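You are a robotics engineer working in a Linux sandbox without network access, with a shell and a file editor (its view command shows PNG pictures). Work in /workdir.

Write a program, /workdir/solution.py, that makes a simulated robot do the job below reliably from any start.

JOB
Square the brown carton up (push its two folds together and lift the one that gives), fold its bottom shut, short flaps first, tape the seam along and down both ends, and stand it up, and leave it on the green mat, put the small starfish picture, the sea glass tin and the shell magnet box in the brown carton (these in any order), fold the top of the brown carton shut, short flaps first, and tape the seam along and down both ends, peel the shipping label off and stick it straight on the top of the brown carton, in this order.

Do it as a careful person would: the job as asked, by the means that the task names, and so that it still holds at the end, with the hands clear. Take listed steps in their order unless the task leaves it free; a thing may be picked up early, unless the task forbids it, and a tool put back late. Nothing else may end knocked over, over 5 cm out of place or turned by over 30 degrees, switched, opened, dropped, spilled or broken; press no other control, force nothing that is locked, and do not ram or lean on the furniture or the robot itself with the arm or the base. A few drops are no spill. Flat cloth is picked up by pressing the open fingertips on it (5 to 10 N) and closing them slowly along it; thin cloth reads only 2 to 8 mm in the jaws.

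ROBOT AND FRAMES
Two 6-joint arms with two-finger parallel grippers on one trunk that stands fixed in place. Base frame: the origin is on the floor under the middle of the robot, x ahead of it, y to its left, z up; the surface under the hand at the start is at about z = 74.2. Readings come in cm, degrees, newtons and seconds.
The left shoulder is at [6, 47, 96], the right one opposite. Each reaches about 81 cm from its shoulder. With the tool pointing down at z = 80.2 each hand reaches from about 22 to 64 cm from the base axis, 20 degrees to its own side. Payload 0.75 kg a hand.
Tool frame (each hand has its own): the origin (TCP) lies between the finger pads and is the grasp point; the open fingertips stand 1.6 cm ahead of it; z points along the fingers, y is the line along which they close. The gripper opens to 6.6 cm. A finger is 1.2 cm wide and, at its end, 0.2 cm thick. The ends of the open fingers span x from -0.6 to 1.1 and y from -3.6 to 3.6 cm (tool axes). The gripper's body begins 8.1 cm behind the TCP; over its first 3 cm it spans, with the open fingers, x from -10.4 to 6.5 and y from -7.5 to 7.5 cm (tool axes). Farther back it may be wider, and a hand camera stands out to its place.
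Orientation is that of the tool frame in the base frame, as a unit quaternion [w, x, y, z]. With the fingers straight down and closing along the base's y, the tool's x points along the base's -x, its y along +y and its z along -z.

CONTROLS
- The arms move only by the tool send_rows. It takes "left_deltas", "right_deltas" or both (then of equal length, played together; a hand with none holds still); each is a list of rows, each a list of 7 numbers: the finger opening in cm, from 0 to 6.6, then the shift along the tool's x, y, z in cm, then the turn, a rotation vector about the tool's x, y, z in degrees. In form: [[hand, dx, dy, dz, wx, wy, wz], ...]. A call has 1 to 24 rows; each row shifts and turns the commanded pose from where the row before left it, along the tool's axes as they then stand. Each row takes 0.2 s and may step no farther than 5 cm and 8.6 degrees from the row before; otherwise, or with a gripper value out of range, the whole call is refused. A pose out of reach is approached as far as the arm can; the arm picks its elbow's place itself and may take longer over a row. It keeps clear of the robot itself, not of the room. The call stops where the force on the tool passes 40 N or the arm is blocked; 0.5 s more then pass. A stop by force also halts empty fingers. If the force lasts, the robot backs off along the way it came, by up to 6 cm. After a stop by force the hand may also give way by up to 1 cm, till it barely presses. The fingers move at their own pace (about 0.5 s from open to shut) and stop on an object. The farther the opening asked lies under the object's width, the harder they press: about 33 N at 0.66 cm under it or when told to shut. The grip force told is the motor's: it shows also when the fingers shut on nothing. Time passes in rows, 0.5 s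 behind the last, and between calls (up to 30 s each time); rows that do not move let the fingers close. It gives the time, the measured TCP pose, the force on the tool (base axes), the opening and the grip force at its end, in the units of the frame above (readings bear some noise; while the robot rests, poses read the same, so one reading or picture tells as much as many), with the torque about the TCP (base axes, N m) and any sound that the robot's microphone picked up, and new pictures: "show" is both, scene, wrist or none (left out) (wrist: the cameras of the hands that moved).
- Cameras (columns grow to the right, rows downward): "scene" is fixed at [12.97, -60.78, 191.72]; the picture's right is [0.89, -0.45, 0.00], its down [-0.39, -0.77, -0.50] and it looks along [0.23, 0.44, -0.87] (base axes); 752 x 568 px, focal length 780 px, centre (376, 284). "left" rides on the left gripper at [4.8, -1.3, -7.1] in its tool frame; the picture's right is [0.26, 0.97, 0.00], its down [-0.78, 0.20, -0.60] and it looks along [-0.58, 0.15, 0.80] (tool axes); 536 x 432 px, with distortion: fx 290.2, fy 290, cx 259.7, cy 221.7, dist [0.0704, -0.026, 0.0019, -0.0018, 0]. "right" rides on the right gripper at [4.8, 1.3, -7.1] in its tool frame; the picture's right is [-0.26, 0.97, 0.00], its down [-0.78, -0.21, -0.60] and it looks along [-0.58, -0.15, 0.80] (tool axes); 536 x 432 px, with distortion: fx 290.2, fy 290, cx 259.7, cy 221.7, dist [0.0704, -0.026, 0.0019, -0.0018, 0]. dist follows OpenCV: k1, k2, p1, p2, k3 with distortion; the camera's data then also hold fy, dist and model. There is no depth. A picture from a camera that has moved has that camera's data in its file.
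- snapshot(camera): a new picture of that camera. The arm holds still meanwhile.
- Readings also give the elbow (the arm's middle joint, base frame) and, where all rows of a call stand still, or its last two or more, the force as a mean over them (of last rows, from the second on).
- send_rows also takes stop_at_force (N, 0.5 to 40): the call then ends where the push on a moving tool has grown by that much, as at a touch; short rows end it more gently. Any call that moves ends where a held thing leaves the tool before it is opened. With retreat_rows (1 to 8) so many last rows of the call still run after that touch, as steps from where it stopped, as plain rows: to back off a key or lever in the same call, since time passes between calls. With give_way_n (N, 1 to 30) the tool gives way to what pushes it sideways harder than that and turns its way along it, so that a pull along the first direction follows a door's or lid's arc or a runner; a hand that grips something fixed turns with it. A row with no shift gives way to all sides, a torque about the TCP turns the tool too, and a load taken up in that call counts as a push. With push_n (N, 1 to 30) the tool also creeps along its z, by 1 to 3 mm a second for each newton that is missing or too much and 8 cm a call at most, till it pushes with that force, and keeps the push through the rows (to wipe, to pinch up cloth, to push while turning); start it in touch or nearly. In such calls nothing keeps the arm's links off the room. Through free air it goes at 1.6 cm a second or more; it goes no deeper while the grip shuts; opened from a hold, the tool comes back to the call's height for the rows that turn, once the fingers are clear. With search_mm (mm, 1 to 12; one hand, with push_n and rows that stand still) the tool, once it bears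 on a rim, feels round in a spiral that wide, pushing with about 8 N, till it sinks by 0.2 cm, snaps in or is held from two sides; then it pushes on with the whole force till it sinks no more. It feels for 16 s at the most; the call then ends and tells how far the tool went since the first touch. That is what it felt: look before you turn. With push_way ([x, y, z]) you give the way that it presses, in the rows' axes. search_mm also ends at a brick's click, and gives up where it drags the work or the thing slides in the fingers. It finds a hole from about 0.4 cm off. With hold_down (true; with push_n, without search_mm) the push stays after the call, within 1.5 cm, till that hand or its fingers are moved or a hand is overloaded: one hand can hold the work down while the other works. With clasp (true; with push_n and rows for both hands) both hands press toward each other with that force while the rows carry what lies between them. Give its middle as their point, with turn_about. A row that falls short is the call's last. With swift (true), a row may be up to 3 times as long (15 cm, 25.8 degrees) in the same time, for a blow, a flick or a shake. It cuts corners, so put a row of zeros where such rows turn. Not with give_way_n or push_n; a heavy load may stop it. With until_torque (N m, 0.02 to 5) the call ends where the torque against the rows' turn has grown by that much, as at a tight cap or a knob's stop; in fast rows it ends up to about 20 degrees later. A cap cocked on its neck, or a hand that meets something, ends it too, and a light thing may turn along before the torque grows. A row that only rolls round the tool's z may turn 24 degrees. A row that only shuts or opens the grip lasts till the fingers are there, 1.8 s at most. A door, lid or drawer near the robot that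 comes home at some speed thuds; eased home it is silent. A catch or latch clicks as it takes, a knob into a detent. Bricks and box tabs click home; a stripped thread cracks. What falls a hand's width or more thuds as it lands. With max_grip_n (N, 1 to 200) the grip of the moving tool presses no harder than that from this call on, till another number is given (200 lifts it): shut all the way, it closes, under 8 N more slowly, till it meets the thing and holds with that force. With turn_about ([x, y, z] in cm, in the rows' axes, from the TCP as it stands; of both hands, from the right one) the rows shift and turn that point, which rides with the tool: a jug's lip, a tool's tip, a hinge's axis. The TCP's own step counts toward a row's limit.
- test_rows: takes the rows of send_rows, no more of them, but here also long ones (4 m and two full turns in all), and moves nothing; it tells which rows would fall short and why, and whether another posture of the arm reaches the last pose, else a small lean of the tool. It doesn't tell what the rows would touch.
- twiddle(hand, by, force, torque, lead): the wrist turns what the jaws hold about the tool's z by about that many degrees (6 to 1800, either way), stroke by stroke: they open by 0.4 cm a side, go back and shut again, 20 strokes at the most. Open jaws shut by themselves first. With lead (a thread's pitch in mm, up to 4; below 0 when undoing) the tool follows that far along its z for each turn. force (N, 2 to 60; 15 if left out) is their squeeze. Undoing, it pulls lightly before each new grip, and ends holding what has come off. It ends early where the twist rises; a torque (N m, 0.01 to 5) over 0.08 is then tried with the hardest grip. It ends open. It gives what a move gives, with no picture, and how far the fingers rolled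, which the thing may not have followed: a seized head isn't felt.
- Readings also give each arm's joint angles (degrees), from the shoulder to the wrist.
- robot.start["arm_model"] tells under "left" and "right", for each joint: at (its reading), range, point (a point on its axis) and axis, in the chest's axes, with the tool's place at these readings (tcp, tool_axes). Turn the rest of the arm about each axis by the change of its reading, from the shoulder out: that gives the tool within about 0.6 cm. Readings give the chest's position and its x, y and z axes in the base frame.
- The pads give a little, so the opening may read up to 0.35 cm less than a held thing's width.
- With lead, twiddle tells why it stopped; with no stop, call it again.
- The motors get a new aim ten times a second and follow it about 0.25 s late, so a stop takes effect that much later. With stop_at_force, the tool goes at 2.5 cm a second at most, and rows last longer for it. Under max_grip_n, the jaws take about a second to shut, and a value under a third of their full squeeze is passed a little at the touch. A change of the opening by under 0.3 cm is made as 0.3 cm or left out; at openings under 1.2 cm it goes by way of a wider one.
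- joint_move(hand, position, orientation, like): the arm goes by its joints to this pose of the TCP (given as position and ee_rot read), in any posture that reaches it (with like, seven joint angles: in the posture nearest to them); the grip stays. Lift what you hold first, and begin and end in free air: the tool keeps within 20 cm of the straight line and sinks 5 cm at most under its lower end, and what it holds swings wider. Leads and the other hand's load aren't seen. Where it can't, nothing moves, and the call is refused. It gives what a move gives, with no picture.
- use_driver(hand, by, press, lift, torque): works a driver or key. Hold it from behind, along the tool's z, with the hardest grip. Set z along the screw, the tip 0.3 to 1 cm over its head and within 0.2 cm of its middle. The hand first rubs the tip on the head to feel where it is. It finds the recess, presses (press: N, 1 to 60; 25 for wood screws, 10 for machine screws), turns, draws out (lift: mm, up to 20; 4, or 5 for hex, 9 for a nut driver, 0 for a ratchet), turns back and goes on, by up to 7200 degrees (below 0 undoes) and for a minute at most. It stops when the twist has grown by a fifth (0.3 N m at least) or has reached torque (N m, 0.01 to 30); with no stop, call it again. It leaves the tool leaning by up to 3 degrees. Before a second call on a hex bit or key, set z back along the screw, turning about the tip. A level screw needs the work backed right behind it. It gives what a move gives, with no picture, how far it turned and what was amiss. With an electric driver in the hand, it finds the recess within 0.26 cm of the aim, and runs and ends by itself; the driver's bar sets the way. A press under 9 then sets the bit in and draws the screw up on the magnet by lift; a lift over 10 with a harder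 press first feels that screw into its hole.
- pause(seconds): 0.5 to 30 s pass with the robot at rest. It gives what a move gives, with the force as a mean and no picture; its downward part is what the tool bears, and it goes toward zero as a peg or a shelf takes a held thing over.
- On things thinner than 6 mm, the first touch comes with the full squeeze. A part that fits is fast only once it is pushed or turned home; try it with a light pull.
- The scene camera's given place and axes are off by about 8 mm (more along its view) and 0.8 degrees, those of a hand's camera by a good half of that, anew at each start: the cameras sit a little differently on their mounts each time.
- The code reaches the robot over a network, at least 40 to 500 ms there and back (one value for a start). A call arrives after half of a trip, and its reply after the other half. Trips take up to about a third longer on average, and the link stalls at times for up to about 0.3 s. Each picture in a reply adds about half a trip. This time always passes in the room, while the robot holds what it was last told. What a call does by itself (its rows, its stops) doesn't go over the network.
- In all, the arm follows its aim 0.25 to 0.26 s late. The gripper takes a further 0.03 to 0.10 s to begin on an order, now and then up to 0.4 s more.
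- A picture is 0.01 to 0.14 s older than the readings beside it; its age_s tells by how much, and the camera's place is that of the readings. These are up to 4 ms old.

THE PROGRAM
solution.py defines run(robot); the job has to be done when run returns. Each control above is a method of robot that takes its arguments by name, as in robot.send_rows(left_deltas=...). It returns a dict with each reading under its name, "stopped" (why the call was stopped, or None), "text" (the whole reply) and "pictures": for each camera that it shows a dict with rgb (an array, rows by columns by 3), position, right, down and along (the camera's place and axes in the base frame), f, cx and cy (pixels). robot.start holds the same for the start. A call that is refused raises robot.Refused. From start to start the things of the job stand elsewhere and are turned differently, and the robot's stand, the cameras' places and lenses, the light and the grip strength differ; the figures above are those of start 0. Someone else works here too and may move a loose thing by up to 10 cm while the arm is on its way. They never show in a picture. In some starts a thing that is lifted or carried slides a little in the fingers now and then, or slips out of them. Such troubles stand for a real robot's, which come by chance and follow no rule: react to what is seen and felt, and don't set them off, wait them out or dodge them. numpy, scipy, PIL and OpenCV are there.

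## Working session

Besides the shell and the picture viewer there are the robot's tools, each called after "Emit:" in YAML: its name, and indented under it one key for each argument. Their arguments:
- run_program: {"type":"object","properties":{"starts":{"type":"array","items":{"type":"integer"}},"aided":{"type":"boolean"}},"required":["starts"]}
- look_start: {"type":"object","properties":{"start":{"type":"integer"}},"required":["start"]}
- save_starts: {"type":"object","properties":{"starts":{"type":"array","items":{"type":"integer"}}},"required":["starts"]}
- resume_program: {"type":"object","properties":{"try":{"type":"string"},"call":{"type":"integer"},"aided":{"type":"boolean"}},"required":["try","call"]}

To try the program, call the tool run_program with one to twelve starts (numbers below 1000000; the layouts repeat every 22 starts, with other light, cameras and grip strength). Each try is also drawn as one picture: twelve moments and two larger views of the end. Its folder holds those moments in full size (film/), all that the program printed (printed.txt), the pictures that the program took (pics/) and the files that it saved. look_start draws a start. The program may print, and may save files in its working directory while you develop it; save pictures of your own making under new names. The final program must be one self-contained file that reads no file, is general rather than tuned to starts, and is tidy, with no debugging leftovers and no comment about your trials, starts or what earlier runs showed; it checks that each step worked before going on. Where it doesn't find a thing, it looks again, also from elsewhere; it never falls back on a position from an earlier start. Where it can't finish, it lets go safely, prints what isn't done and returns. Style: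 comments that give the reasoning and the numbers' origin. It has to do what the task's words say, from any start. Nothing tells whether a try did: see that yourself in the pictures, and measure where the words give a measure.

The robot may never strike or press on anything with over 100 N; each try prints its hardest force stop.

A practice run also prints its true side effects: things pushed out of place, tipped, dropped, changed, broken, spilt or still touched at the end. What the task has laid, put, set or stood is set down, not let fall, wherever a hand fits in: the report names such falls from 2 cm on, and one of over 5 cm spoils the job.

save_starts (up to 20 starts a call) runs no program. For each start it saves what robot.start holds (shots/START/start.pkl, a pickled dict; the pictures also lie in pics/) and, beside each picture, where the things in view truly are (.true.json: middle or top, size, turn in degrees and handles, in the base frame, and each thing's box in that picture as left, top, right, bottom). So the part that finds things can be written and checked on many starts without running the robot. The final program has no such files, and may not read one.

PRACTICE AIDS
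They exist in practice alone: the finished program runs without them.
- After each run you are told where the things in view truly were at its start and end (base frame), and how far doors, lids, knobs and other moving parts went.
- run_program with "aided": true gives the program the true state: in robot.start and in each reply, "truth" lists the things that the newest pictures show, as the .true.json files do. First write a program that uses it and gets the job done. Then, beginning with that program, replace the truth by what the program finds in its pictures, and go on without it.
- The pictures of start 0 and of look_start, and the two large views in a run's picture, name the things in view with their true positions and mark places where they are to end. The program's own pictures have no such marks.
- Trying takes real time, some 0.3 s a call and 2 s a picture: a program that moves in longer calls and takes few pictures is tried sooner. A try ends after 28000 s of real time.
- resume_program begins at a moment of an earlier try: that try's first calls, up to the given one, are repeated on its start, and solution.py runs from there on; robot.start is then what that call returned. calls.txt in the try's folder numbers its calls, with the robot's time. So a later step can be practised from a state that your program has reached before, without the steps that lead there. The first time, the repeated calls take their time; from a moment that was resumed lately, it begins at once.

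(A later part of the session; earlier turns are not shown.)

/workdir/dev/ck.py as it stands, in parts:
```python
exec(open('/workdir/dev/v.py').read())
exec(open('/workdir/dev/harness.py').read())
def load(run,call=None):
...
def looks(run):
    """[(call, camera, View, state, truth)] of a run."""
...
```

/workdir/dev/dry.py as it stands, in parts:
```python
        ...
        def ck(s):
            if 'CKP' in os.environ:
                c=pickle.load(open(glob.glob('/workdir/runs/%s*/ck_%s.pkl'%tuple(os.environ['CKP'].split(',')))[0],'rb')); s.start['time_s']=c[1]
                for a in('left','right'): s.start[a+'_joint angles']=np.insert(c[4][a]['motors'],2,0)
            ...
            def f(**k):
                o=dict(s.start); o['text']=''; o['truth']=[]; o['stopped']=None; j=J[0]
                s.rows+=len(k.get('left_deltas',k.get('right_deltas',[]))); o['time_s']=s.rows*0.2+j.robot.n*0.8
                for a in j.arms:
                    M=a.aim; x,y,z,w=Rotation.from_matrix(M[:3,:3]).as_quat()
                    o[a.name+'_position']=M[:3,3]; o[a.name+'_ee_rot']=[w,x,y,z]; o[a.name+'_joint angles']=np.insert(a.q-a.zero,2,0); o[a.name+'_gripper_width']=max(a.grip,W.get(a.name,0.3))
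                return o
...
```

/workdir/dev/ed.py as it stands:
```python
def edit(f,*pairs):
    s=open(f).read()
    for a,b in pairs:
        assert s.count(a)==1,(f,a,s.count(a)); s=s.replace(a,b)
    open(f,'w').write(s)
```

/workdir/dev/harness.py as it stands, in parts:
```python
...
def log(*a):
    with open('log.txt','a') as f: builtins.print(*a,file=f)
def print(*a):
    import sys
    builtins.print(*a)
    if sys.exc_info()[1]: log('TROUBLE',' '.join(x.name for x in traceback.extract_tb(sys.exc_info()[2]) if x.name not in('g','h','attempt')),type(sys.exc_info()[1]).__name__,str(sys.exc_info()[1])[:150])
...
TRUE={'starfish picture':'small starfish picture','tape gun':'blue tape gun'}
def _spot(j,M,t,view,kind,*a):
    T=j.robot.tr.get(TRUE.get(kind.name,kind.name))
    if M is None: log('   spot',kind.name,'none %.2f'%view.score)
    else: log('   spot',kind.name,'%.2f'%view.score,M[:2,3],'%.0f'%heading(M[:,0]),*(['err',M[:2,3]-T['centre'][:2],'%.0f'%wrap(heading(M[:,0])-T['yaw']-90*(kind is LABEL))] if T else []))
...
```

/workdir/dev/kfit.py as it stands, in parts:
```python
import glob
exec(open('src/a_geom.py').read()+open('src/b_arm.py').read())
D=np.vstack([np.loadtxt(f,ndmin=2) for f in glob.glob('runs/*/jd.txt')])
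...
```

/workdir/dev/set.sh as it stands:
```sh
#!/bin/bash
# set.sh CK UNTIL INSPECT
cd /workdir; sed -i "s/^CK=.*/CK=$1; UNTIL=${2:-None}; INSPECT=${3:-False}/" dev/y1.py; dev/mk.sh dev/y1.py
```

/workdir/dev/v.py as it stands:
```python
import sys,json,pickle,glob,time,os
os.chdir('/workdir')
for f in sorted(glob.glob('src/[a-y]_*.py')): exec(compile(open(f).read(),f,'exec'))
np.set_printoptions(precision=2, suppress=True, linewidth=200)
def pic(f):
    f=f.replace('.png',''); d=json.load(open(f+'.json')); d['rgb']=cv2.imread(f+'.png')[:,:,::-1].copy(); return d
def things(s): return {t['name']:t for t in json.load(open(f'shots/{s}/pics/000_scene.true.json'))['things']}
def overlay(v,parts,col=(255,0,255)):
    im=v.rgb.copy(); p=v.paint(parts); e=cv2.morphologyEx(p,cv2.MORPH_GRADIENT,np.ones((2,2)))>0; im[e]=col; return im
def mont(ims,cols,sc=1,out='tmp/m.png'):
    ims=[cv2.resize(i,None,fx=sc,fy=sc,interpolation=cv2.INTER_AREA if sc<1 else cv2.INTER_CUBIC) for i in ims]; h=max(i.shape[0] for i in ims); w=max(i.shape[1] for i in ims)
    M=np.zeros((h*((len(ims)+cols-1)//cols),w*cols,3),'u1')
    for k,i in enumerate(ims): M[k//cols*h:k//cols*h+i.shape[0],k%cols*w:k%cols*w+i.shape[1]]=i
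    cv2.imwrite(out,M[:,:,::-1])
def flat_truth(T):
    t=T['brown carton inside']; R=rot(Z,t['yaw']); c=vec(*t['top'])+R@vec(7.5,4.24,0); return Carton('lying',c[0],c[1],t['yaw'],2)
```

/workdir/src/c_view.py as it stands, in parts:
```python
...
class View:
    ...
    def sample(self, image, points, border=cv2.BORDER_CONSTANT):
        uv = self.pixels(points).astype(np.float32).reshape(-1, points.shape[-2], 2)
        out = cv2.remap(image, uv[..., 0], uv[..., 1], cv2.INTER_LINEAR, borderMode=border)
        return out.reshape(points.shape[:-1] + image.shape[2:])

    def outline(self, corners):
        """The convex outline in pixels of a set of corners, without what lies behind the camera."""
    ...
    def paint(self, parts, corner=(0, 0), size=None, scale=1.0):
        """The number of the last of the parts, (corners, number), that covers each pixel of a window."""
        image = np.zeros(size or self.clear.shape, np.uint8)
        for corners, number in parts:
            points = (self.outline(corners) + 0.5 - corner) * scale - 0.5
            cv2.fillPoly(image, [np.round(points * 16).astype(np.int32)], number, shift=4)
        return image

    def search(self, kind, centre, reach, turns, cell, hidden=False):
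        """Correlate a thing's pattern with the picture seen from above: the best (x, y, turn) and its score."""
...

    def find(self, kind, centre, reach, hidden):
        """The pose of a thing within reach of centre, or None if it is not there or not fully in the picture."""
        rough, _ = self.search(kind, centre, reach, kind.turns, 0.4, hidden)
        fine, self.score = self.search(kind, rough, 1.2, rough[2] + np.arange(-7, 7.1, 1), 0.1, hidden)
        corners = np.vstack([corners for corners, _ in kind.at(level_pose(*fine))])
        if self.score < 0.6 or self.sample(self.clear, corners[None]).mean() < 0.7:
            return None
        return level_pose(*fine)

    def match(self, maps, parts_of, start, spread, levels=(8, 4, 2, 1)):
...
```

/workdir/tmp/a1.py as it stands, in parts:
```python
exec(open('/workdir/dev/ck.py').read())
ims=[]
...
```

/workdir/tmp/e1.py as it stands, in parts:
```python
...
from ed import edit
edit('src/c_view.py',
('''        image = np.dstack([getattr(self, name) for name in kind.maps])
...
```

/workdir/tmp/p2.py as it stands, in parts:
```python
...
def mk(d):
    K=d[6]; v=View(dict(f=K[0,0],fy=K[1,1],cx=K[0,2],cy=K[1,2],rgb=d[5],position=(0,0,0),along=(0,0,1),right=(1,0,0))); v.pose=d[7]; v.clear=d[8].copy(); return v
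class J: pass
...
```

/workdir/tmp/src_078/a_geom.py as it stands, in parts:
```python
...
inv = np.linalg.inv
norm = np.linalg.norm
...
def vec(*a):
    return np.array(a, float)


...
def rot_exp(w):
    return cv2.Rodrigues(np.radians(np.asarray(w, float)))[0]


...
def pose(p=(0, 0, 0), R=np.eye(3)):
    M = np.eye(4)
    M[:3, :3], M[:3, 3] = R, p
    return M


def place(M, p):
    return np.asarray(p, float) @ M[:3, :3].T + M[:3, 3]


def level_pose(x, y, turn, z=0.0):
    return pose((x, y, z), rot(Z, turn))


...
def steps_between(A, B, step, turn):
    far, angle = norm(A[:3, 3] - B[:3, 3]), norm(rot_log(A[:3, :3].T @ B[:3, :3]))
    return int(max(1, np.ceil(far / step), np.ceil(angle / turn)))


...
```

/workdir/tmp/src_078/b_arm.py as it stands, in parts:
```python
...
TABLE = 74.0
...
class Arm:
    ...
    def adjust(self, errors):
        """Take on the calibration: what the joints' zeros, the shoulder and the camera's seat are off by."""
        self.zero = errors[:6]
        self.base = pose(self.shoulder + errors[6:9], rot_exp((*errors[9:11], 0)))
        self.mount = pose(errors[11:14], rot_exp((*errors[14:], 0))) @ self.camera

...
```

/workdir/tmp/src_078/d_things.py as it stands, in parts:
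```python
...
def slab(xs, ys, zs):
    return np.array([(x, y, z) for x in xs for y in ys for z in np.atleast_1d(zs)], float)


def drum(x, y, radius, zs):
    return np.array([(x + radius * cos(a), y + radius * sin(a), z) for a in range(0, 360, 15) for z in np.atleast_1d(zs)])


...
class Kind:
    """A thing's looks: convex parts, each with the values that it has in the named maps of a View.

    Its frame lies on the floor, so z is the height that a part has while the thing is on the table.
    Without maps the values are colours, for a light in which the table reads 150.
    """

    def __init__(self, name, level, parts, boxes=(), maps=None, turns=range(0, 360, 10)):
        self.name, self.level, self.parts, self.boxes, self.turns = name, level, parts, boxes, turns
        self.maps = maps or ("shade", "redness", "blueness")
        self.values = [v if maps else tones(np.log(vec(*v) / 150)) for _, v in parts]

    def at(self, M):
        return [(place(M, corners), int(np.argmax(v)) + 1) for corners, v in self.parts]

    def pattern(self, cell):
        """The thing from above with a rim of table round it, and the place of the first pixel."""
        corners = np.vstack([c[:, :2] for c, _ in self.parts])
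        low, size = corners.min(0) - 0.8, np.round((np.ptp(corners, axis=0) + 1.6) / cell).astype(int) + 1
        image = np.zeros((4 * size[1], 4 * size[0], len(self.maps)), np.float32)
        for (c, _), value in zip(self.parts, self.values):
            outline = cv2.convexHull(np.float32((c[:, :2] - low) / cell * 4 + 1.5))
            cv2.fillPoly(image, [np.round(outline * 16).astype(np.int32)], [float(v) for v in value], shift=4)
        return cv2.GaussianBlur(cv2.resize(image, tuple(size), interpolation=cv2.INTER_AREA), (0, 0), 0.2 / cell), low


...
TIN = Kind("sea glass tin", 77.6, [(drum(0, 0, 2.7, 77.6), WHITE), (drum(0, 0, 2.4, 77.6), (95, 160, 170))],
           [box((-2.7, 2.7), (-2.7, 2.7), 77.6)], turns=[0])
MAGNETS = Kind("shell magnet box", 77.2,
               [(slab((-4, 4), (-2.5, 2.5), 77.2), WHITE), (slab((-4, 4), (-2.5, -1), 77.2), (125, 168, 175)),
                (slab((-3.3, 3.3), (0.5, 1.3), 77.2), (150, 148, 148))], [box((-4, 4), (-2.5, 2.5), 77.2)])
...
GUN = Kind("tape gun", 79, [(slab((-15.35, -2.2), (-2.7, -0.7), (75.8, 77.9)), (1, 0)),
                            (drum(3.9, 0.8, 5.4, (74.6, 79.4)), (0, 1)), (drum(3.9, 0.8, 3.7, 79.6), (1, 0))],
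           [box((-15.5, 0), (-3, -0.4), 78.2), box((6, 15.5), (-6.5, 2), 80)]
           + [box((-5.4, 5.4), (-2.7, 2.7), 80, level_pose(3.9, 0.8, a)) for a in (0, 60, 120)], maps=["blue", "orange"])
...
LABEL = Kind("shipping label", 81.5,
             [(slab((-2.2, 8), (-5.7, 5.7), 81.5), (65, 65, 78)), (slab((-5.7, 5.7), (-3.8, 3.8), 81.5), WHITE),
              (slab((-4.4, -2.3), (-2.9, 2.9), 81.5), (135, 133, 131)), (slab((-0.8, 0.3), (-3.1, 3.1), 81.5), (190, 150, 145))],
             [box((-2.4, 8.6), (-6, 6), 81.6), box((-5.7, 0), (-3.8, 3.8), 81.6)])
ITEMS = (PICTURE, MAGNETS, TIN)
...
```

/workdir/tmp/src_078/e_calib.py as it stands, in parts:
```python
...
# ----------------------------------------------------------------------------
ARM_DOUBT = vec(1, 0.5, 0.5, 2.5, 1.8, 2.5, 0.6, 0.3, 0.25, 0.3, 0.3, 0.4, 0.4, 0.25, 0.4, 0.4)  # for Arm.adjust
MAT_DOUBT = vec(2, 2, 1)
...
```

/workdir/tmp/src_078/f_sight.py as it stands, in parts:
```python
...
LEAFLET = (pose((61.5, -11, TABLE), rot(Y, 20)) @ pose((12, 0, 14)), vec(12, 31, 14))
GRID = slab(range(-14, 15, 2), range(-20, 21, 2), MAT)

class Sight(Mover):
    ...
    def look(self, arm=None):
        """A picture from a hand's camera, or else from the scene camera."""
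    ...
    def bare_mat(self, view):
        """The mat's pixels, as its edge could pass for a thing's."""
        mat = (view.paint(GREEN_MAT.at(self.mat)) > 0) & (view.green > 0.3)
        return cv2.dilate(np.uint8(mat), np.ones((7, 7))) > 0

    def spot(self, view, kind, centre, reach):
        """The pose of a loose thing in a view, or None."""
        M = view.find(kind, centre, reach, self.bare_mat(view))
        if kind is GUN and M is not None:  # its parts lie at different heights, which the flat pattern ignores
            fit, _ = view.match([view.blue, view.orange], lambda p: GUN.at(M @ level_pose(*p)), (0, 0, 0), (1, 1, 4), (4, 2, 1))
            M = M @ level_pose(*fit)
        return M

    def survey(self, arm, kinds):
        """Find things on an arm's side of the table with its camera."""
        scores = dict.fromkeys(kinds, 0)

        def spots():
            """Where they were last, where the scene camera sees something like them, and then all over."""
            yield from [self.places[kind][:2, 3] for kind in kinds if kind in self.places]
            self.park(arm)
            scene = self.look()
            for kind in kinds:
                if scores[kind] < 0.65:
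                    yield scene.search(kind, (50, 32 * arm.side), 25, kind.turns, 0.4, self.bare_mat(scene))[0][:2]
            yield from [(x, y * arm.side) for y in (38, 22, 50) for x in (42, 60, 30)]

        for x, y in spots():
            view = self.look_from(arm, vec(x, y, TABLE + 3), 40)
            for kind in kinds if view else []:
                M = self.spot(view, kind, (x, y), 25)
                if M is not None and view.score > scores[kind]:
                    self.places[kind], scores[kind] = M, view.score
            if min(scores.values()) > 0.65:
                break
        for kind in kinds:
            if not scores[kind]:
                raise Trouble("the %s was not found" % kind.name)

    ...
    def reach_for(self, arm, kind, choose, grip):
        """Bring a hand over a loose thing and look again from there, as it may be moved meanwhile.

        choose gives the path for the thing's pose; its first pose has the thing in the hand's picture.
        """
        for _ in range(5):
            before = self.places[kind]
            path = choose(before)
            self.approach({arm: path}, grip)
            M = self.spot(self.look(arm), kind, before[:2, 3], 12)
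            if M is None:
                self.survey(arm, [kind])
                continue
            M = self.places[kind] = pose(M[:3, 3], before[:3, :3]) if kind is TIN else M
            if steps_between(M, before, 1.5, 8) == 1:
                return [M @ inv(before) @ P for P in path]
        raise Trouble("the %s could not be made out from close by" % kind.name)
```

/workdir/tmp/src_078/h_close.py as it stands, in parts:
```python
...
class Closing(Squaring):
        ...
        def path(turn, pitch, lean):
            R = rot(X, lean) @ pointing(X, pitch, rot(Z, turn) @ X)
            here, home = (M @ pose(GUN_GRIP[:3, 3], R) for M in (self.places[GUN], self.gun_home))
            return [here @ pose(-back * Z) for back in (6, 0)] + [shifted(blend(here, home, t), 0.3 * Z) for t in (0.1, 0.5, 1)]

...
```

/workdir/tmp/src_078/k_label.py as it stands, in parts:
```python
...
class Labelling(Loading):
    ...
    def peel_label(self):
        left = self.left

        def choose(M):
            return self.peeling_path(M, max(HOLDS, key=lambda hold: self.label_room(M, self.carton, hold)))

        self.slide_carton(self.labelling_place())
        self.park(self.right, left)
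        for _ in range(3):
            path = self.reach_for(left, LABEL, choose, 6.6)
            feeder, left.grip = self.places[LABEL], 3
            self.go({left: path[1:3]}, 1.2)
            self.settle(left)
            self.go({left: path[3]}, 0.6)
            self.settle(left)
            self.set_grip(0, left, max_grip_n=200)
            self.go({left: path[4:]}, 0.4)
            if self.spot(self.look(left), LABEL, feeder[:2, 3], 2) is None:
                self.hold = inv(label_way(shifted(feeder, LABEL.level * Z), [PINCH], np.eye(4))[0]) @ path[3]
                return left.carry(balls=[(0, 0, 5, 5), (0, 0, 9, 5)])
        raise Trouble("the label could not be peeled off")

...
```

View /workdir/tmp/m.png

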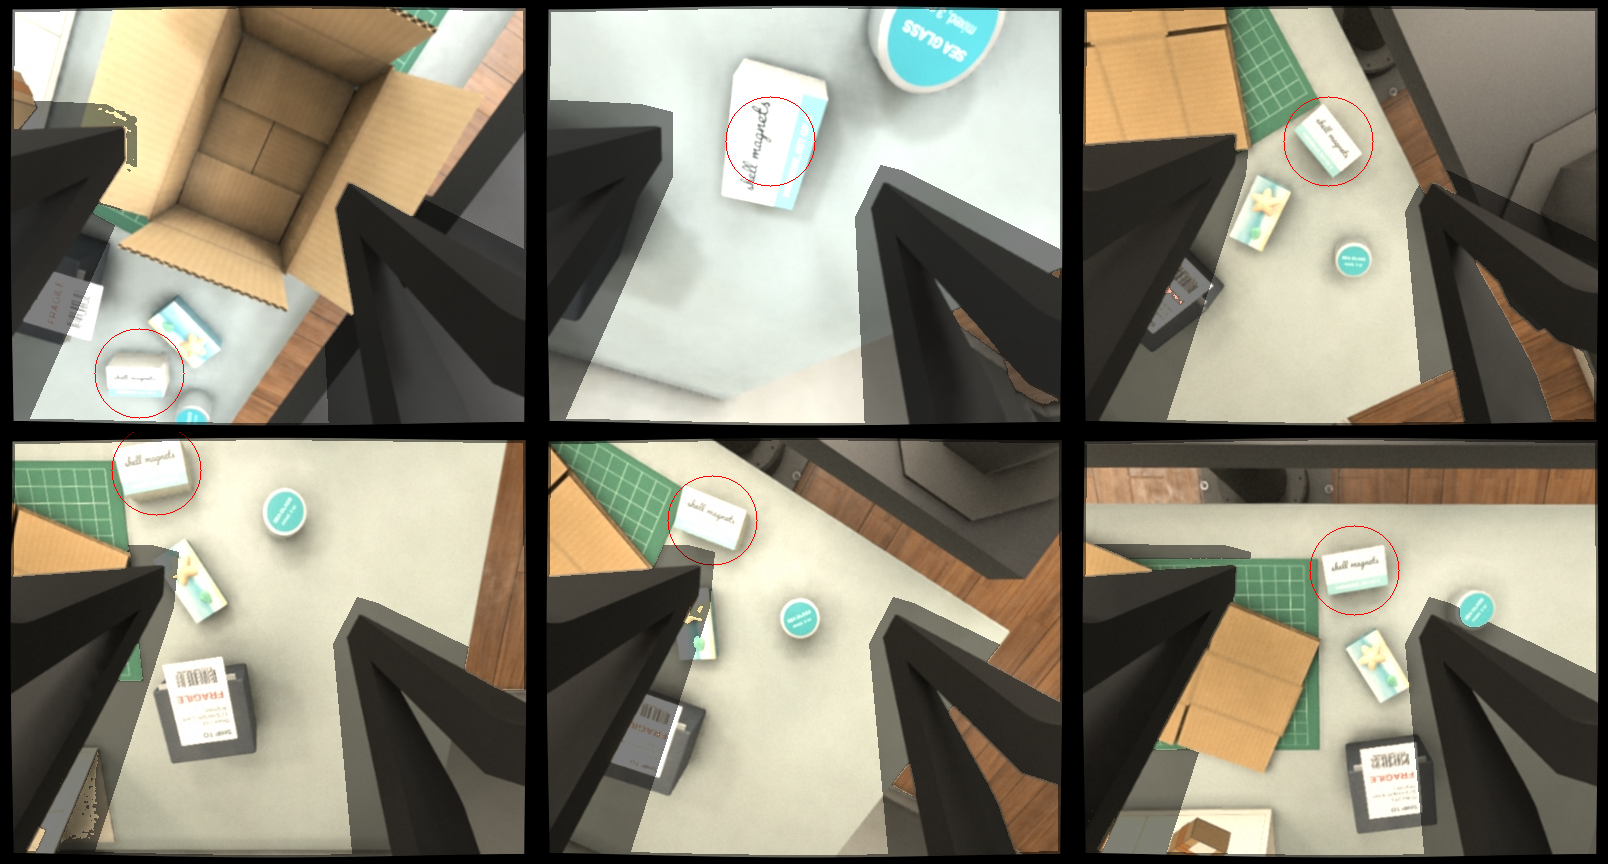

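```bash
cd /workdir && cat > tmp/p7.py <<'E'
exec(open('/workdir/tmp/p2.py').read().split("for f in (base")[0])
V=[]
for d in D:
    t=d[2].get('shell magnet box')
    if t:
        j=J(); j.mat=d[3]; v=mk(d); V.append((d,v,Sight.bare_mat(j,v),t))
# measured tones of the parts, relative to the table
out=[]
for d,v,h,t in V:
    fine,s=v.search(MAGNETS,t['centre'],1.0,t['yaw']+np.arange(-6,7,3),0.1,h); M=level_pose(*fine)
    T=np.dstack([v.shade,v.redness,v.blueness])
    pts=slab(np.arange(24,60,1.),np.arange(-60,60,1.),TABLE)[None]; ok=v.sample(v.clear*(1-v.green)*v.paper,pts)>0.5
    tb=np.median(v.sample(T,pts)[ok],0)
    def m(xs,ys): return v.sample(T,place(M,slab(np.linspace(*xs,12),np.linspace(*ys,4),77.2))[None]).mean((0,1))-tb
    rim=np.mean([m((-4,4),(2.9,3.3)),m((-4,4),(-3.3,-2.9)),m((4.4,4.8),(-2.5,2.5)),m((-4.8,-4.4),(-2.5,2.5))],0)
    out.append(np.r_[s,np.exp(2*tb[0]),m((-3.5,3.5),(-2.2,-1.3)),m((-3.5,3.5),(1.7,2.2)),m((-3,3),(0.6,1.2)),m((-3.5,3.5),(-0.7,0)),rim])
out=np.array(out); np.set_printoptions(precision=2)
o=out[np.argsort(out[:,0])]
print('score table | stripe | white | text | white2 | rim'); print(o[:10]); print(np.median(out,0)); print([np.round(x,2) for x in MAGNETS.values])
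E
python3 tmp/p7.py
```

```text
score table | stripe | white | text | white2 | rim
[[  0.33 229.59   0.05  -0.05   0.1    0.07  -0.02   0.12   0.01  -0.     0.07   0.07  -0.02   0.12  -0.44  -0.05  -0.03]
 [  0.33 231.49   0.05  -0.05   0.11   0.06  -0.01   0.12   0.01  -0.     0.07   0.06  -0.01   0.12  -0.11  -0.06  -0.04]
 [  0.52 230.7    0.04  -0.06   0.03   0.06   0.04   0.03   0.04   0.03   0.03   0.06   0.04   0.04  -0.     0.02  -0.01]
 [  0.64 220.74   0.03  -0.13   0.04   0.08  -0.02   0.11   0.     0.     0.05   0.08  -0.02   0.11  -0.12  -0.02  -0.02]
 [  0.64 219.98   0.04  -0.13   0.04   0.08  -0.02   0.11  -0.    -0.     0.05   0.08  -0.02   0.11  -0.1   -0.    -0.01]
 [  0.68 243.32   0.    -0.11   0.03   0.04   0.04   0.04  -0.02   0.03   0.03   0.04   0.04   0.04  -0.07   0.01  -0.01]
 [  0.69 147.71   0.05  -0.15   0.03   0.2    0.05  -0.01   0.09   0.03   0.01   0.21   0.03   0.    -0.12  -0.04  -0.  ]
 [  0.71 194.92   0.06  -0.15   0.03   0.14  -0.03   0.05   0.04  -0.     0.01   0.14  -0.03   0.07  -0.1    0.01  -0.01]
 [  0.72 204.77   0.03  -0.14   0.02   0.12   0.01   0.03   0.02   0.01   0.01   0.12   0.01   0.04  -0.07   0.02  -0.02]
 [  0.72 207.04   0.04  -0.15   0.05   0.12   0.01   0.07   0.01   0.     0.06   0.11   0.01   0.07  -0.06   0.01  -0.01]]
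[  0.83 181.38   0.02  -0.16   0.03   0.14   0.05  -0.     0.01   0.03   0.     0.14   0.04   0.    -0.11   0.01  -0.01]
[array([ 0.15,  0.02, -0.01]), array([ 0.01, -0.3 ,  0.04]), array([-0.  ,  0.01,  0.  ])]
```

```bash
cd /workdir && cat > tmp/p8.py <<'E'
exec(open('/workdir/tmp/p2.py').read().split("for f in (base")[0])
import sys
V=[]
for d in D:
    j=J(); j.mat=d[3]; v=mk(d); V.append((d,v,Sight.bare_mat(j,v)))
base_values={k.name:list(k.values) for k in ITEMS}
def ev(name,rim,stripe=None,kinds=ITEMS):
    print(name)
    for k in kinds:
        k.values=[vec(*x)-(rim,0,0) for x in base_values[k.name]]
        if k is MAGNETS and stripe: k.values[1]=vec(*stripe)-(rim,0,0)
        R=[];F=[]
        for i,(d,v,h) in enumerate(V):
            t=d[2].get(k.name)
            if not t: continue
            fine,s=v.search(k,t['centre'],1.2,t['yaw']+np.arange(-6,7,3) if k is not TIN else [0],0.1,h); R.append((s,norm(fine[:2]-t['centre'][:2])))
            if i%2==0:
                hh=h|(v.paint([(drum(*t['centre'][:2],6.5,(74,77.5)),1)])>0)
                rough,_=v.search(k,t['centre'],25,k.turns,0.4,hh); fine,s=v.search(k,rough,1.2,rough[2]+np.arange(-6,7,3),0.1,hh); F.append(s)
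        R=np.array(R); np.set_printoptions(precision=2)
        print('  ',k.name,'med %.2f err %.2f'%(np.median(R[:,0]),R[:,1].mean()),np.sort(R[:,0])[:8],'false',np.sort(F)[::-1][:5],flush=True)
if sys.argv[1]=='a':
    ev('rim0 stripe',0,(0.02,-0.2,0.04),[MAGNETS]); ev('rim-.05',-0.05,(0.02,-0.2,0.04))
else:
    ev('rim-.05 old',-0.05,None,[MAGNETS]); ev('rim-.1',-0.1,(0.02,-0.2,0.04))
E
export OMP_NUM_THREADS=1; (python3 tmp/p8.py a > tmp/a.txt &  python3 tmp/p8.py b > tmp/b.txt; wait); cat tmp/a.txt tmp/b.txt
```

```text
rim0 stripe
   shell magnet box med 0.87 err 0.17 [0.39 0.4  0.61 0.69 0.7  0.71 0.77 0.77] false [0.54 0.53 0.53 0.53 0.52]
rim-.05
   starfish picture med 0.86 err 0.20 [0.66 0.68 0.72 0.72 0.75 0.76 0.77 0.77] false [0.53 0.53 0.52 0.52 0.51]
   shell magnet box med 0.91 err 0.16 [0.44 0.45 0.58 0.74 0.75 0.76 0.78 0.8 ] false [0.56 0.52 0.51 0.5  0.5 ]
   sea glass tin med 0.95 err 0.14 [0.88 0.9  0.91 0.91 0.92 0.92 0.92 0.92] false [0.52 0.5  0.5  0.5  0.5 ]bash: 19844 Killed                     python3 tmp/p8.py b > tmp/b.txt
```

```bash
cd /workdir && cat > tmp/e2.py <<'E'
import sys; sys.path.insert(0,'dev')
from ed import edit
edit('src/d_things.py',
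('for a light in which the table reads 150.','for a light in which the table in the thing\'s shadow reads 136.'),
('vec(*v) / 150','vec(*v) / 136'),
('(125, 168, 175)','(135, 165, 171)'))
edit('src/c_view.py',
('''    def find(self, kind, centre, reach, hidden):
        """The pose of a thing within reach of centre, or None if it is not there or not fully in the picture."""
''','''    def find(self, kind, centre, reach, hidden):
        """The likeliest pose of a thing within reach of centre, and its score: 0 if it is not fully in the picture."""
'''),
('''        fine, self.score = self.search(kind, rough, 1.2, rough[2] + np.arange(-7, 7.1, 1), 0.1, hidden)
        corners = np.vstack([corners for corners, _ in kind.at(level_pose(*fine))])
        if self.score < 0.6 or self.sample(self.clear, corners[None]).mean() < 0.7:
            return None
        return level_pose(*fine)
''','''        fine, score = self.search(kind, rough, 1.2, rough[2] + np.arange(-7, 7.1, 1), 0.1, hidden)
        corners = np.vstack([corners for corners, _ in kind.at(level_pose(*fine))])
        return level_pose(*fine), score * (self.sample(self.clear, corners[None]).mean() > 0.7)
'''))
edit('src/f_sight.py',
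('''GRID = slab(''','''SURE = 0.62  # a thing's score: shadows and other things come to 0.56, the thing itself mostly to over 0.7
GRID = slab('''),
('''        """The pose of a loose thing in a view, or None."""
        M = view.find(kind, centre, reach, self.bare_mat(view))
        if kind is GUN and M is not None:  # its parts lie at different heights, which the flat pattern ignores
''','''        """The likeliest pose of a loose thing in a view, and its score."""
        M, score = view.find(kind, centre, reach, self.bare_mat(view))
        if kind is GUN and score:  # its parts lie at different heights, which the flat pattern ignores
'''),
('''            M = M @ level_pose(*fit)
        return M
''','''            M = M @ level_pose(*fit)
        return M, score
'''),
('''        scores = dict.fromkeys(kinds, 0)
''','''        scores = dict.fromkeys(kinds, 0.5)  # in glaring light a thing may never score more than a little over that
'''),
('''                if scores[kind] < 0.65:
''','''                if scores[kind] < SURE:
'''),
('''                M = self.spot(view, kind, (x, y), 25)
                if M is not None and view.score > scores[kind]:
                    self.places[kind], scores[kind] = M, view.score
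            if min(scores.values()) > 0.65:
                break
        for kind in kinds:
            if not scores[kind]:
''','''                M, score = self.spot(view, kind, (x, y), 25)
                taken = any(norm((M - P)[:2, 3]) < 4 for other, P in self.places.items() if other is not kind)
                if score > max(scores[kind], SURE * taken):
                    self.places[kind], scores[kind] = M, score
            if min(scores.values()) > SURE:
                break
        for kind in kinds:
            if scores[kind] == 0.5:
'''),
('''            M = self.spot(self.look(arm), kind, before[:2, 3], 12)
            if M is None:
                self.survey(arm, [kind])
                continue
            M = self.places[kind] = pose(M[:3, 3], before[:3, :3]) if kind is TIN else M
            if steps_between(M, before, 1.5, 8) == 1:
                return [M @ inv(before) @ P for P in path]
''','''            M, score = self.spot(self.look(arm), kind, before[:2, 3], 12)
            M = pose(M[:3, 3], before[:3, :3]) if kind is TIN else M
            if score > 0.35 and steps_between(M, before, 1.5, 8) == 1:
                self.places[kind] = M
                return [M @ inv(before) @ P for P in path]
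            if score > SURE:
                self.places[kind] = M
            else:
                self.survey(arm, [kind])
'''))
edit('src/k_label.py',
('''            if self.spot(self.look(left), LABEL, feeder[:2, 3], 2) is None:
''','''            if self.spot(self.look(left), LABEL, feeder[:2, 3], 2)[1] < SURE:
'''))
edit('dev/harness.py',
('''def _spot(j,M,t,view,kind,*a):
''','''def _spot(j,r,t,view,kind,*a):
    M,view.score=r
'''),
("if M is None: log(","if view.score<0.35: log("),
("g%.2g'","g%.2f'"))
edit('src/e_calib.py',
('0.3, 0.3, 0.4, 0.4, 0.25, 0.4, 0.4)','0.3, 0.3, 0.35, 0.35, 0.7, 0.4, 0.4)'))
E
python3 tmp/e2.py; grep -h 'spot shipping' runs/078_*/log.txt | awk '{print $4,$5}' | sort | tr '\n' ';' | cut -c1-1500; cat dev/ck.py; cat dev/dry.py
```

```text
0.62 [57.8;0.64 [57.9;0.65 [51.8;0.71 [60.;0.76 [63.2;0.77 [60.;0.79 [58.7;0.79 [63.2;0.80 [65.8;0.81 [60.;0.81 [67.4;0.82 [60.1;0.82 [65.7;0.84 [56.8;0.84 [57.9;0.85 [48.8;0.85 [58.;0.85 [58.5;0.85 [65.9;0.86 [60.;none 0.25;none 0.28;none 0.29;none 0.31;none 0.33;none 0.33;none 0.40;none 0.41;none 0.43;none 0.43;none 0.44;none 0.46;none 0.46;none 0.47;none 0.48;none 0.50;none 0.53;none 0.58;none 0.62;
exec(open('/workdir/dev/v.py').read())
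exec(open('/workdir/dev/harness.py').read())
def load(run,call=None):
    f=sorted(glob.glob(f'/workdir/runs/{run}*/ck_{call or "*"}.pkl'),key=lambda s:int(s.split('_')[-1][:-4]))[-1]
    c=pickle.load(open(f,'rb')); cls=[v for v in globals().values() if isinstance(v,type) and issubclass(v,Mover)]; j=object.__new__(max(cls,key=lambda c:len(c.__mro__))); j.__dict__.update(unflat(c[4],{})); j.tr=c[3]; return j
def layout(n):
    j=load('053',321); j.robot=None; T={}
    for f in glob.glob(f'/workdir/shots/{n}/pics/*.true.json'): T.update({t['name']:t for t in json.load(open(f))['things']})
    for a in j.arms: a.adjust(np.zeros(16))
    j.mat=level_pose(*T['green mat']['top'][:2],0); j.places={GUN:level_pose(*json.load(open('/workdir/dev/guns.json'))[str(n)])}
    for k in ITEMS+(LABEL,):
        t=T.get(TRUE.get(k.name,k.name))
        if t: j.places[k]=level_pose(*t['centre'][:2],t['yaw']+90*(k is LABEL))
    return j
def looks(run):
    """[(call, camera, View, state, truth)] of a run."""
    d=glob.glob(f'/workdir/runs/{run}')[0]; out=[]; f=open(d+'/looks.pkl','rb'); cnt={}
    files={c:sorted(glob.glob(d+f'/pics/*_{c}.png'),key=lambda s:int(os.path.basename(s).split('_')[0])) for c in('scene','left','right')}
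    for c in files: files[c]=[x for x in files[c] if not os.path.basename(x).startswith('000_')]
    while True:
        try: n,cam,P,clear,st,arms,tr=pickle.load(f)
        except EOFError: break
        k=cnt[cam]=cnt.get(cam,-1)+1
        def make(fn=files[cam][k],P=P,clear=clear):
            v=View(pic(fn)); v.pose=P; v.clear=np.unpackbits(clear)[:v.clear.size].reshape(v.clear.shape).astype(np.float32); v.file=fn; return v
        out.append((n,cam,make,unflat(st,{}),tr))
    return out
def at(run,step):
    for f in glob.glob(f'/workdir/runs/{run}/ck_*'):
        if pickle.load(open(f,'rb'))[2]==step: return load(run,f.split('_')[-1][:-4])
print=builtins.print
# dry run of solution.py: perception replaced by expectations. usage: dry.py start [start...]
import runpy,pickle,sys,os,json,glob,time,numpy as np
os.makedirs('/tmp/dry'+sys.argv[1],exist_ok=True); os.chdir('/tmp/dry'+sys.argv[1])
S=runpy.run_path('/workdir/tmp/solution.py'); g=S['run'].__globals__; globals().update({k:v for k,v in g.items() if not k.startswith('__')})
def go(n):
    open('log.txt','w'); T={}
    for f in glob.glob(f'/workdir/shots/{n}/pics/*.true.json'): T.update({t['name']:t for t in json.load(open(f))['things']})
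    class Fake:
        Refused=KeyError
        def __init__(s): s.start=pickle.load(open(f'/workdir/shots/{n}/start.pkl','rb')); s.start['truth']=[]; s.rows=0; s.ck()
        def ck(s):
            if 'CKP' in os.environ:
                c=pickle.load(open(glob.glob('/workdir/runs/%s*/ck_%s.pkl'%tuple(os.environ['CKP'].split(',')))[0],'rb')); s.start['time_s']=c[1]
                for a in('left','right'): s.start[a+'_joint angles']=np.insert(c[4][a]['motors'],2,0)
        def __getattr__(s,name):
            def f(**k):
                o=dict(s.start); o['text']=''; o['truth']=[]; o['stopped']=None; j=J[0]
                s.rows+=len(k.get('left_deltas',k.get('right_deltas',[]))); o['time_s']=s.rows*0.2+j.robot.n*0.8
                for a in j.arms:
                    M=a.aim; x,y,z,w=Rotation.from_matrix(M[:3,:3]).as_quat()
                    o[a.name+'_position']=M[:3,3]; o[a.name+'_ee_rot']=[w,x,y,z]; o[a.name+'_joint angles']=np.insert(a.q-a.zero,2,0); o[a.name+'_gripper_width']=max(a.grip,W.get(a.name,0.3))
                return o
            return f
    J=[]; W={}
    def begin_(*a,**k): J.append(begin(*a,**k)); return J[0]
    g['begin']=begin_
    def find_mat(s):
        t=T['brown carton inside']; c=vec(*t['top'])+rot(Z,t['yaw'])@vec(7.5,4.24,0); s.carton=Carton('lying',c[0],c[1],t['yaw'],2); s.mat=level_pose(*T['green mat']['top'][:2],0); s.park(*s.arms)
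    np.random.seed(n+100*int(os.environ.get('SEED',0)))
    def calib(s,w):
        for a in s.arms:
            if w==5: e=np.random.normal(size=16)*ARM_DOUBT*float(os.environ.get('J',1)); a.adjust(e); a.q=a.q+e[:6]
            s.park(s.other(a))
            if 'v' in os.environ.get('DRY',''):
                for q,_ in zip(s.grid_views(a),range(3)): s.travel(a,q)
        s.park(*s.arms)
    def find_carton(s,guess=None,*a,**k):
        s.carton=guess or s.carton
        st=[f.name for f in __import__('traceback').extract_stack()]
        if not any(n in st for n in('reach_for_carton','tape_seam','fold_shut')) or 'fold_long_flaps' in st and not getattr(s.carton,'j',0):
            if 'fold_long_flaps' in st and s.jit: return 0
            s.jit='fold_long_flaps' in st
            d=np.random.uniform(-1,1,4)*(1,1,3.5,0)*float(os.environ.get('J',1)); s.carton=s.carton.changed(d); return 2*s.jit
        return 0
    Sight.jit=False
    def spot(s,view,kind,*a):
        t=T.get(TRUE.get(kind.name,kind.name)) or ((lambda p:{'centre':p[:2],'yaw':p[2]})(json.load(open('/workdir/dev/guns.json'))[str(n)]) if kind is GUN else {'centre':[30,45],'yaw':0})
        view.score=1; W['left']={TIN:5.3,MAGNETS:4.9,PICTURE:5.1}.get(kind,0.3) if s.carton.stance=='on bottom' else 0.3; W['right']=2.1 if kind is GUN else 0.3
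        return level_pose(*t['centre'][:2],t['yaw']+90*(kind is LABEL))
    class V:
        score=1
        def search(s,kind,*a): return spot(J[0],s,kind)[:3,3],1
    Sight.bare_mat=lambda s,v:0
    Sight.find_mat=find_mat; Sight.calibrate=calib; Sight.find_carton=find_carton; Sight.spot=spot; Sight.look=lambda s,a=None:V()
    for f in glob.glob('/workdir/dev/dry_*.py'): exec(open(f).read(),{**globals(),**locals()})
    least={}; TW=[]
    def play(s,tracks,*a,**k):
        import traceback
        st=[f.name for f in traceback.extract_stack() if f.filename.endswith('solution.py') and f.name not in('g','h','run','steps','<lambda>','attempt','_tape','close_end')]
        if 'travel' in st and s.right in tracks and s.right.weight:
            R=s.right.frames(np.array(tracks[s.right]))[-1][1]; tw=np.abs(np.cross(s.right.balance,R[:,2])[:,1]*4).max(); TW.append(round(tw))
        if 'travel' not in st:
            st=st[1:] if st[0]=='tape_up' else st
            for arm,Q in tracks.items():
                Q=np.array(Q); m=min((Q-arm.zero-LOW).min(),(HIGH-Q+arm.zero).min(),min(5*arm.ik(arm.fk(q))[1] for q in Q)); w=arm.weight; arm.weight=0; c=arm.clearance(Q,s.things(),fingers=False).min(); arm.weight=w; kk=('.'.join(x[:12] for x in st[:int(os.environ.get('D',1))]),arm.name[0]); least[kk]=np.minimum(least.get(kk,(99,99,99)),(m,c,np.abs(Q[:,4]).min()))
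                if m<float(os.environ.get('V',-9)): mm=np.minimum(Q-arm.zero-LOW,HIGH-Q+arm.zero).min(1); print('   ',n,s.carton.stance,'.'.join(st),arm.name,'%.0f'%m,np.round(Q[mm.argmin()]),np.round(s.carton.turn))
        return PLAY(s,tracks,*a,**k)
    Mover.play=play; t0=time.time()
    S['run'](Fake()); L=open('log.txt').read()
    print(n,'%.0fs cpu'%(time.time()-t0),[l for l in L.split('\n') if l.startswith('==')][-1],'tw',*TW,' '.join('%s.%s:%.0f/%.1f/s%.0f'%(*k,*v) for k,v in least.items() if v[0]<float(os.environ.get('M',6)) or v[1]<float(os.environ.get('C',1)) or v[2]<10))
    for l in L.split('\n'):
        if l.startswith(('TROUBLE','GAVE')): builtins.print('    ',l[:200])
    if 'File "' in L: print(L[L.index('  File "'):][-700:])
PLAY=Mover.play
for n in sys.argv[1:]: go(int(n))
```

```bash
cd /workdir && cat > tmp/e3.py <<'E'
import sys; sys.path.insert(0,'dev')
from ed import edit
edit('src/b_arm.py',
('self.mount = pose(errors[11:14], rot_exp((*errors[14:], 0))) @ self.camera','self.mount = pose(R=rot_exp((*errors[14:], 0))) @ self.camera @ pose(errors[11:14])'))
edit('dev/dry.py',
("return level_pose(*t['centre'][:2],t['yaw']+90*(kind is LABEL))","return level_pose(*t['centre'][:2],t['yaw']+90*(kind is LABEL)),1"),
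("spot(J[0],s,kind)[:3,3],1","spot(J[0],s,kind)[0][:3,3],1"))
E
python3 tmp/e3.py; tail -n 30 dev/dry_*.py; dev/set.sh None None False; cat > tmp/p9.py <<'E'
exec(open('/workdir/dev/ck.py').read())
import re
class J: pass
for run in sorted(glob.glob('runs/07[68]_*')):
    L=open(run+'/log.txt').read()
    m=re.search(r'== peel call (\d+)',L); e=re.search(r'== lay call (\d+)',L); s=re.search(r'== square call (\d+)',L); s0=re.search(r'== survey call (\d+)',L)
    if not s: continue
    out=''
    for n,cam,make,st,tr in looks(run[5:]):
        if cam!='left': continue
        pe=m and e and int(m[1])<n<=int(e[1]); su=int(s0[1])<n<=int(s[1])
        if not(pe or su): continue
        if su: 
            j0=at(run[5:],'square'); P=j0.places.get(LABEL)
        else: P=st['places'][LABEL]
        v=make(); j=J(); j.mat=st['mat']; last=pe and n==int(e[1])
        M,sc=v.find(LABEL,P[:2,3],2 if last else 12,Sight.bare_mat(j,v))
        out+=' %s%.2f(%.1f)'%('PEELED ' if last else 'p' if pe else 's',sc,norm((M-P)[:2,3]))
    print(run[5:],out,flush=True)
E
python3 tmp/p9.py
```

```text
==> dev/dry_a.py <==
def _take(s,reply,f=Mover.__dict__.get('_t0') or Mover.take):
    f(s,reply); s.heard+='rip snap' if s.right.weight and s.carton and place(inv(s.carton.rim),place(s.right.aim,s.right.point))[0]<-21 else 'rip'
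if '_t0' not in Mover.__dict__: Mover._t0=Mover.take
Mover.take=_take
Mover.feel=lambda s,arm,way,reach,*a,**k:(s.go({arm:shifted(arm.aim,way*reach/2)}),True)[1]
Closing.fit_gun=lambda s,*a:(vec(0,0,0,float(os.environ.get('SW',np.random.uniform(1,11)))),1)
Sight.is_still_there=lambda s,*a:True
Labelling.check_label=lambda s:None
def _spot(s,view,kind,*a,f=Sight.spot): return None if kind is LABEL and s.left.grip==0 else f(s,view,kind,*a)
Sight.spot=_spot
def _fc(s,n=[0]):
    s.look_from(s.left,s.carton.frame[:3,3],33) or 1/0; return 30*sum(k not in s.places for k in ITEMS)
Loading.floor_covered=_fc
V.redness=V.blueness=0; V.sample=lambda s,im,p:np.full(p.shape[1],1 if p.shape[1]==20 else 0)
def _lf(s,*a,f=Sight.__dict__.get('_lf0') or Sight.look_from):
    v=f(s,*a)
    if v is None: builtins.print('   no look',a[1],a[3:4])
    return v
if '_lf0' not in Sight.__dict__: Sight._lf0=Sight.look_from
Sight.look_from=_lf


==> dev/dry_b.py <==
def _plan(start,goal,cl,margin=3.0,f=g.get('_plan0') or g['plan']):
    try: return f(start,goal,cl,margin)
    except Trouble:
        import traceback
        print('NOWAY',[x.name for x in traceback.extract_stack()][-6:-1],np.round(start),np.round(goal),np.round(cl(joint_line([start,goal],8)),1)); raise
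g.setdefault('_plan0',g['plan']); g['plan']=_plan
076_start13  s0.20(12.4) s0.84(0.1) s0.74(0.2) s0.00(2.1) p0.84(0.1) PEELED 0.00(4.4)
076_start14  s0.00(3.6) s0.00(8.6) s0.87(0.0)
076_start17  s0.00(2.6) s0.00(15.2) s0.00(3.1) s0.85(0.1)
076_start19  s0.00(0.1) s0.00(0.8) s0.81(0.0) s0.75(0.1) s0.79(0.1) s0.00(1.6) s0.00(0.3) s0.59(0.2) s0.00(2.7) s0.00(2.5) s0.52(0.1) s0.00(17.7) p0.85(0.1) PEELED 0.00(3.2)
076_start2  s0.00(13.5) s0.00(2.3) s0.88(0.0) p0.86(0.2) PEELED 0.00(2.9)
076_start22  s0.00(15.1) s0.00(0.9) s0.83(0.0) p0.90(0.4) PEELED 0.00(4.0)
076_start23  s0.00(0.1) s0.16(12.6) s0.80(0.0) p0.86(0.3) PEELED 0.00(4.0)
076_start25  s0.00(14.6) s0.00(0.2) s0.90(0.0) p0.77(0.1) PEELED 0.00(3.9)
076_start28  s0.00(18.5) s0.62(0.7) s0.77(0.2) s0.00(3.3) p0.78(0.3) PEELED 0.00(3.1)
076_start31  s0.00(2.2) s0.77(0.1)
076_start32  s0.83(0.0) s0.83(0.1)
076_start8  s0.00(3.6) s0.81(0.0)
078_start26  s0.61(0.1)
078_start27  s0.62(0.2) s0.87(0.1) p0.69(0.2) PEELED 0.00(3.7)
078_start29  s0.00(1.8) s0.00(0.6) s0.86(0.0)
078_start30  s0.27(16.3) s0.86(0.0)
078_start33  s0.38(13.5) s0.82(0.1) p0.80(0.4) PEELED 0.00(3.1)
078_start34  s0.00(2.7) s0.81(0.1) s0.87(0.0) p0.83(0.1) PEELED 0.00(4.4)
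078_start37  s0.00(0.2) s0.86(0.0)
078_start38  s0.80(0.0) p0.87(0.3) PEELED 0.00(3.2)
078_start40  s0.00(0.3) s0.00(14.2) s0.87(0.0)
078_start50  s0.00(3.1) s0.44(4.3) s0.84(0.0) p0.75(0.6) PEELED 0.00(4.2)
078_start53  s0.00(1.5) s0.00(0.1) s0.87(0.0)
078_start54  s0.81(0.0) s0.83(0.2) p0.88(0.1) PEELED 0.00(3.1)
```

```bash
cd /workdir && cat > tmp/p10.py <<'E'
exec(open('/workdir/dev/ck.py').read())
import re
ims=[]
for run in sorted(glob.glob('runs/07[68]_*')):
    L=open(run+'/log.txt').read()
    e=re.search(r'== lay call (\d+)',L)
    if not e: continue
    for n,cam,make,st,tr in looks(run[5:]):
        if cam=='left' and n==int(e[1]):
            v=make(); im=v.rgb.copy(); im[v.clear==0]//=2
            cv2.polylines(im,[v.outline(place(st['places'][LABEL],slab((-5.7,5.7),(-3.8,3.8),81.5))).astype(np.int32)],True,(255,0,0),1)
            ims.append(cv2.resize(im,None,fx=0.7,fy=0.7,interpolation=cv2.INTER_AREA))
ims=ims[:12]
while len(ims)%4: ims.append(ims[0]*0)
cv2.imwrite('tmp/m.png',np.vstack([np.hstack(ims[k:k+4]) for k in range(0,len(ims),4)])[...,::-1])
E
python3 tmp/p10.py
```

```text
(no output)
```

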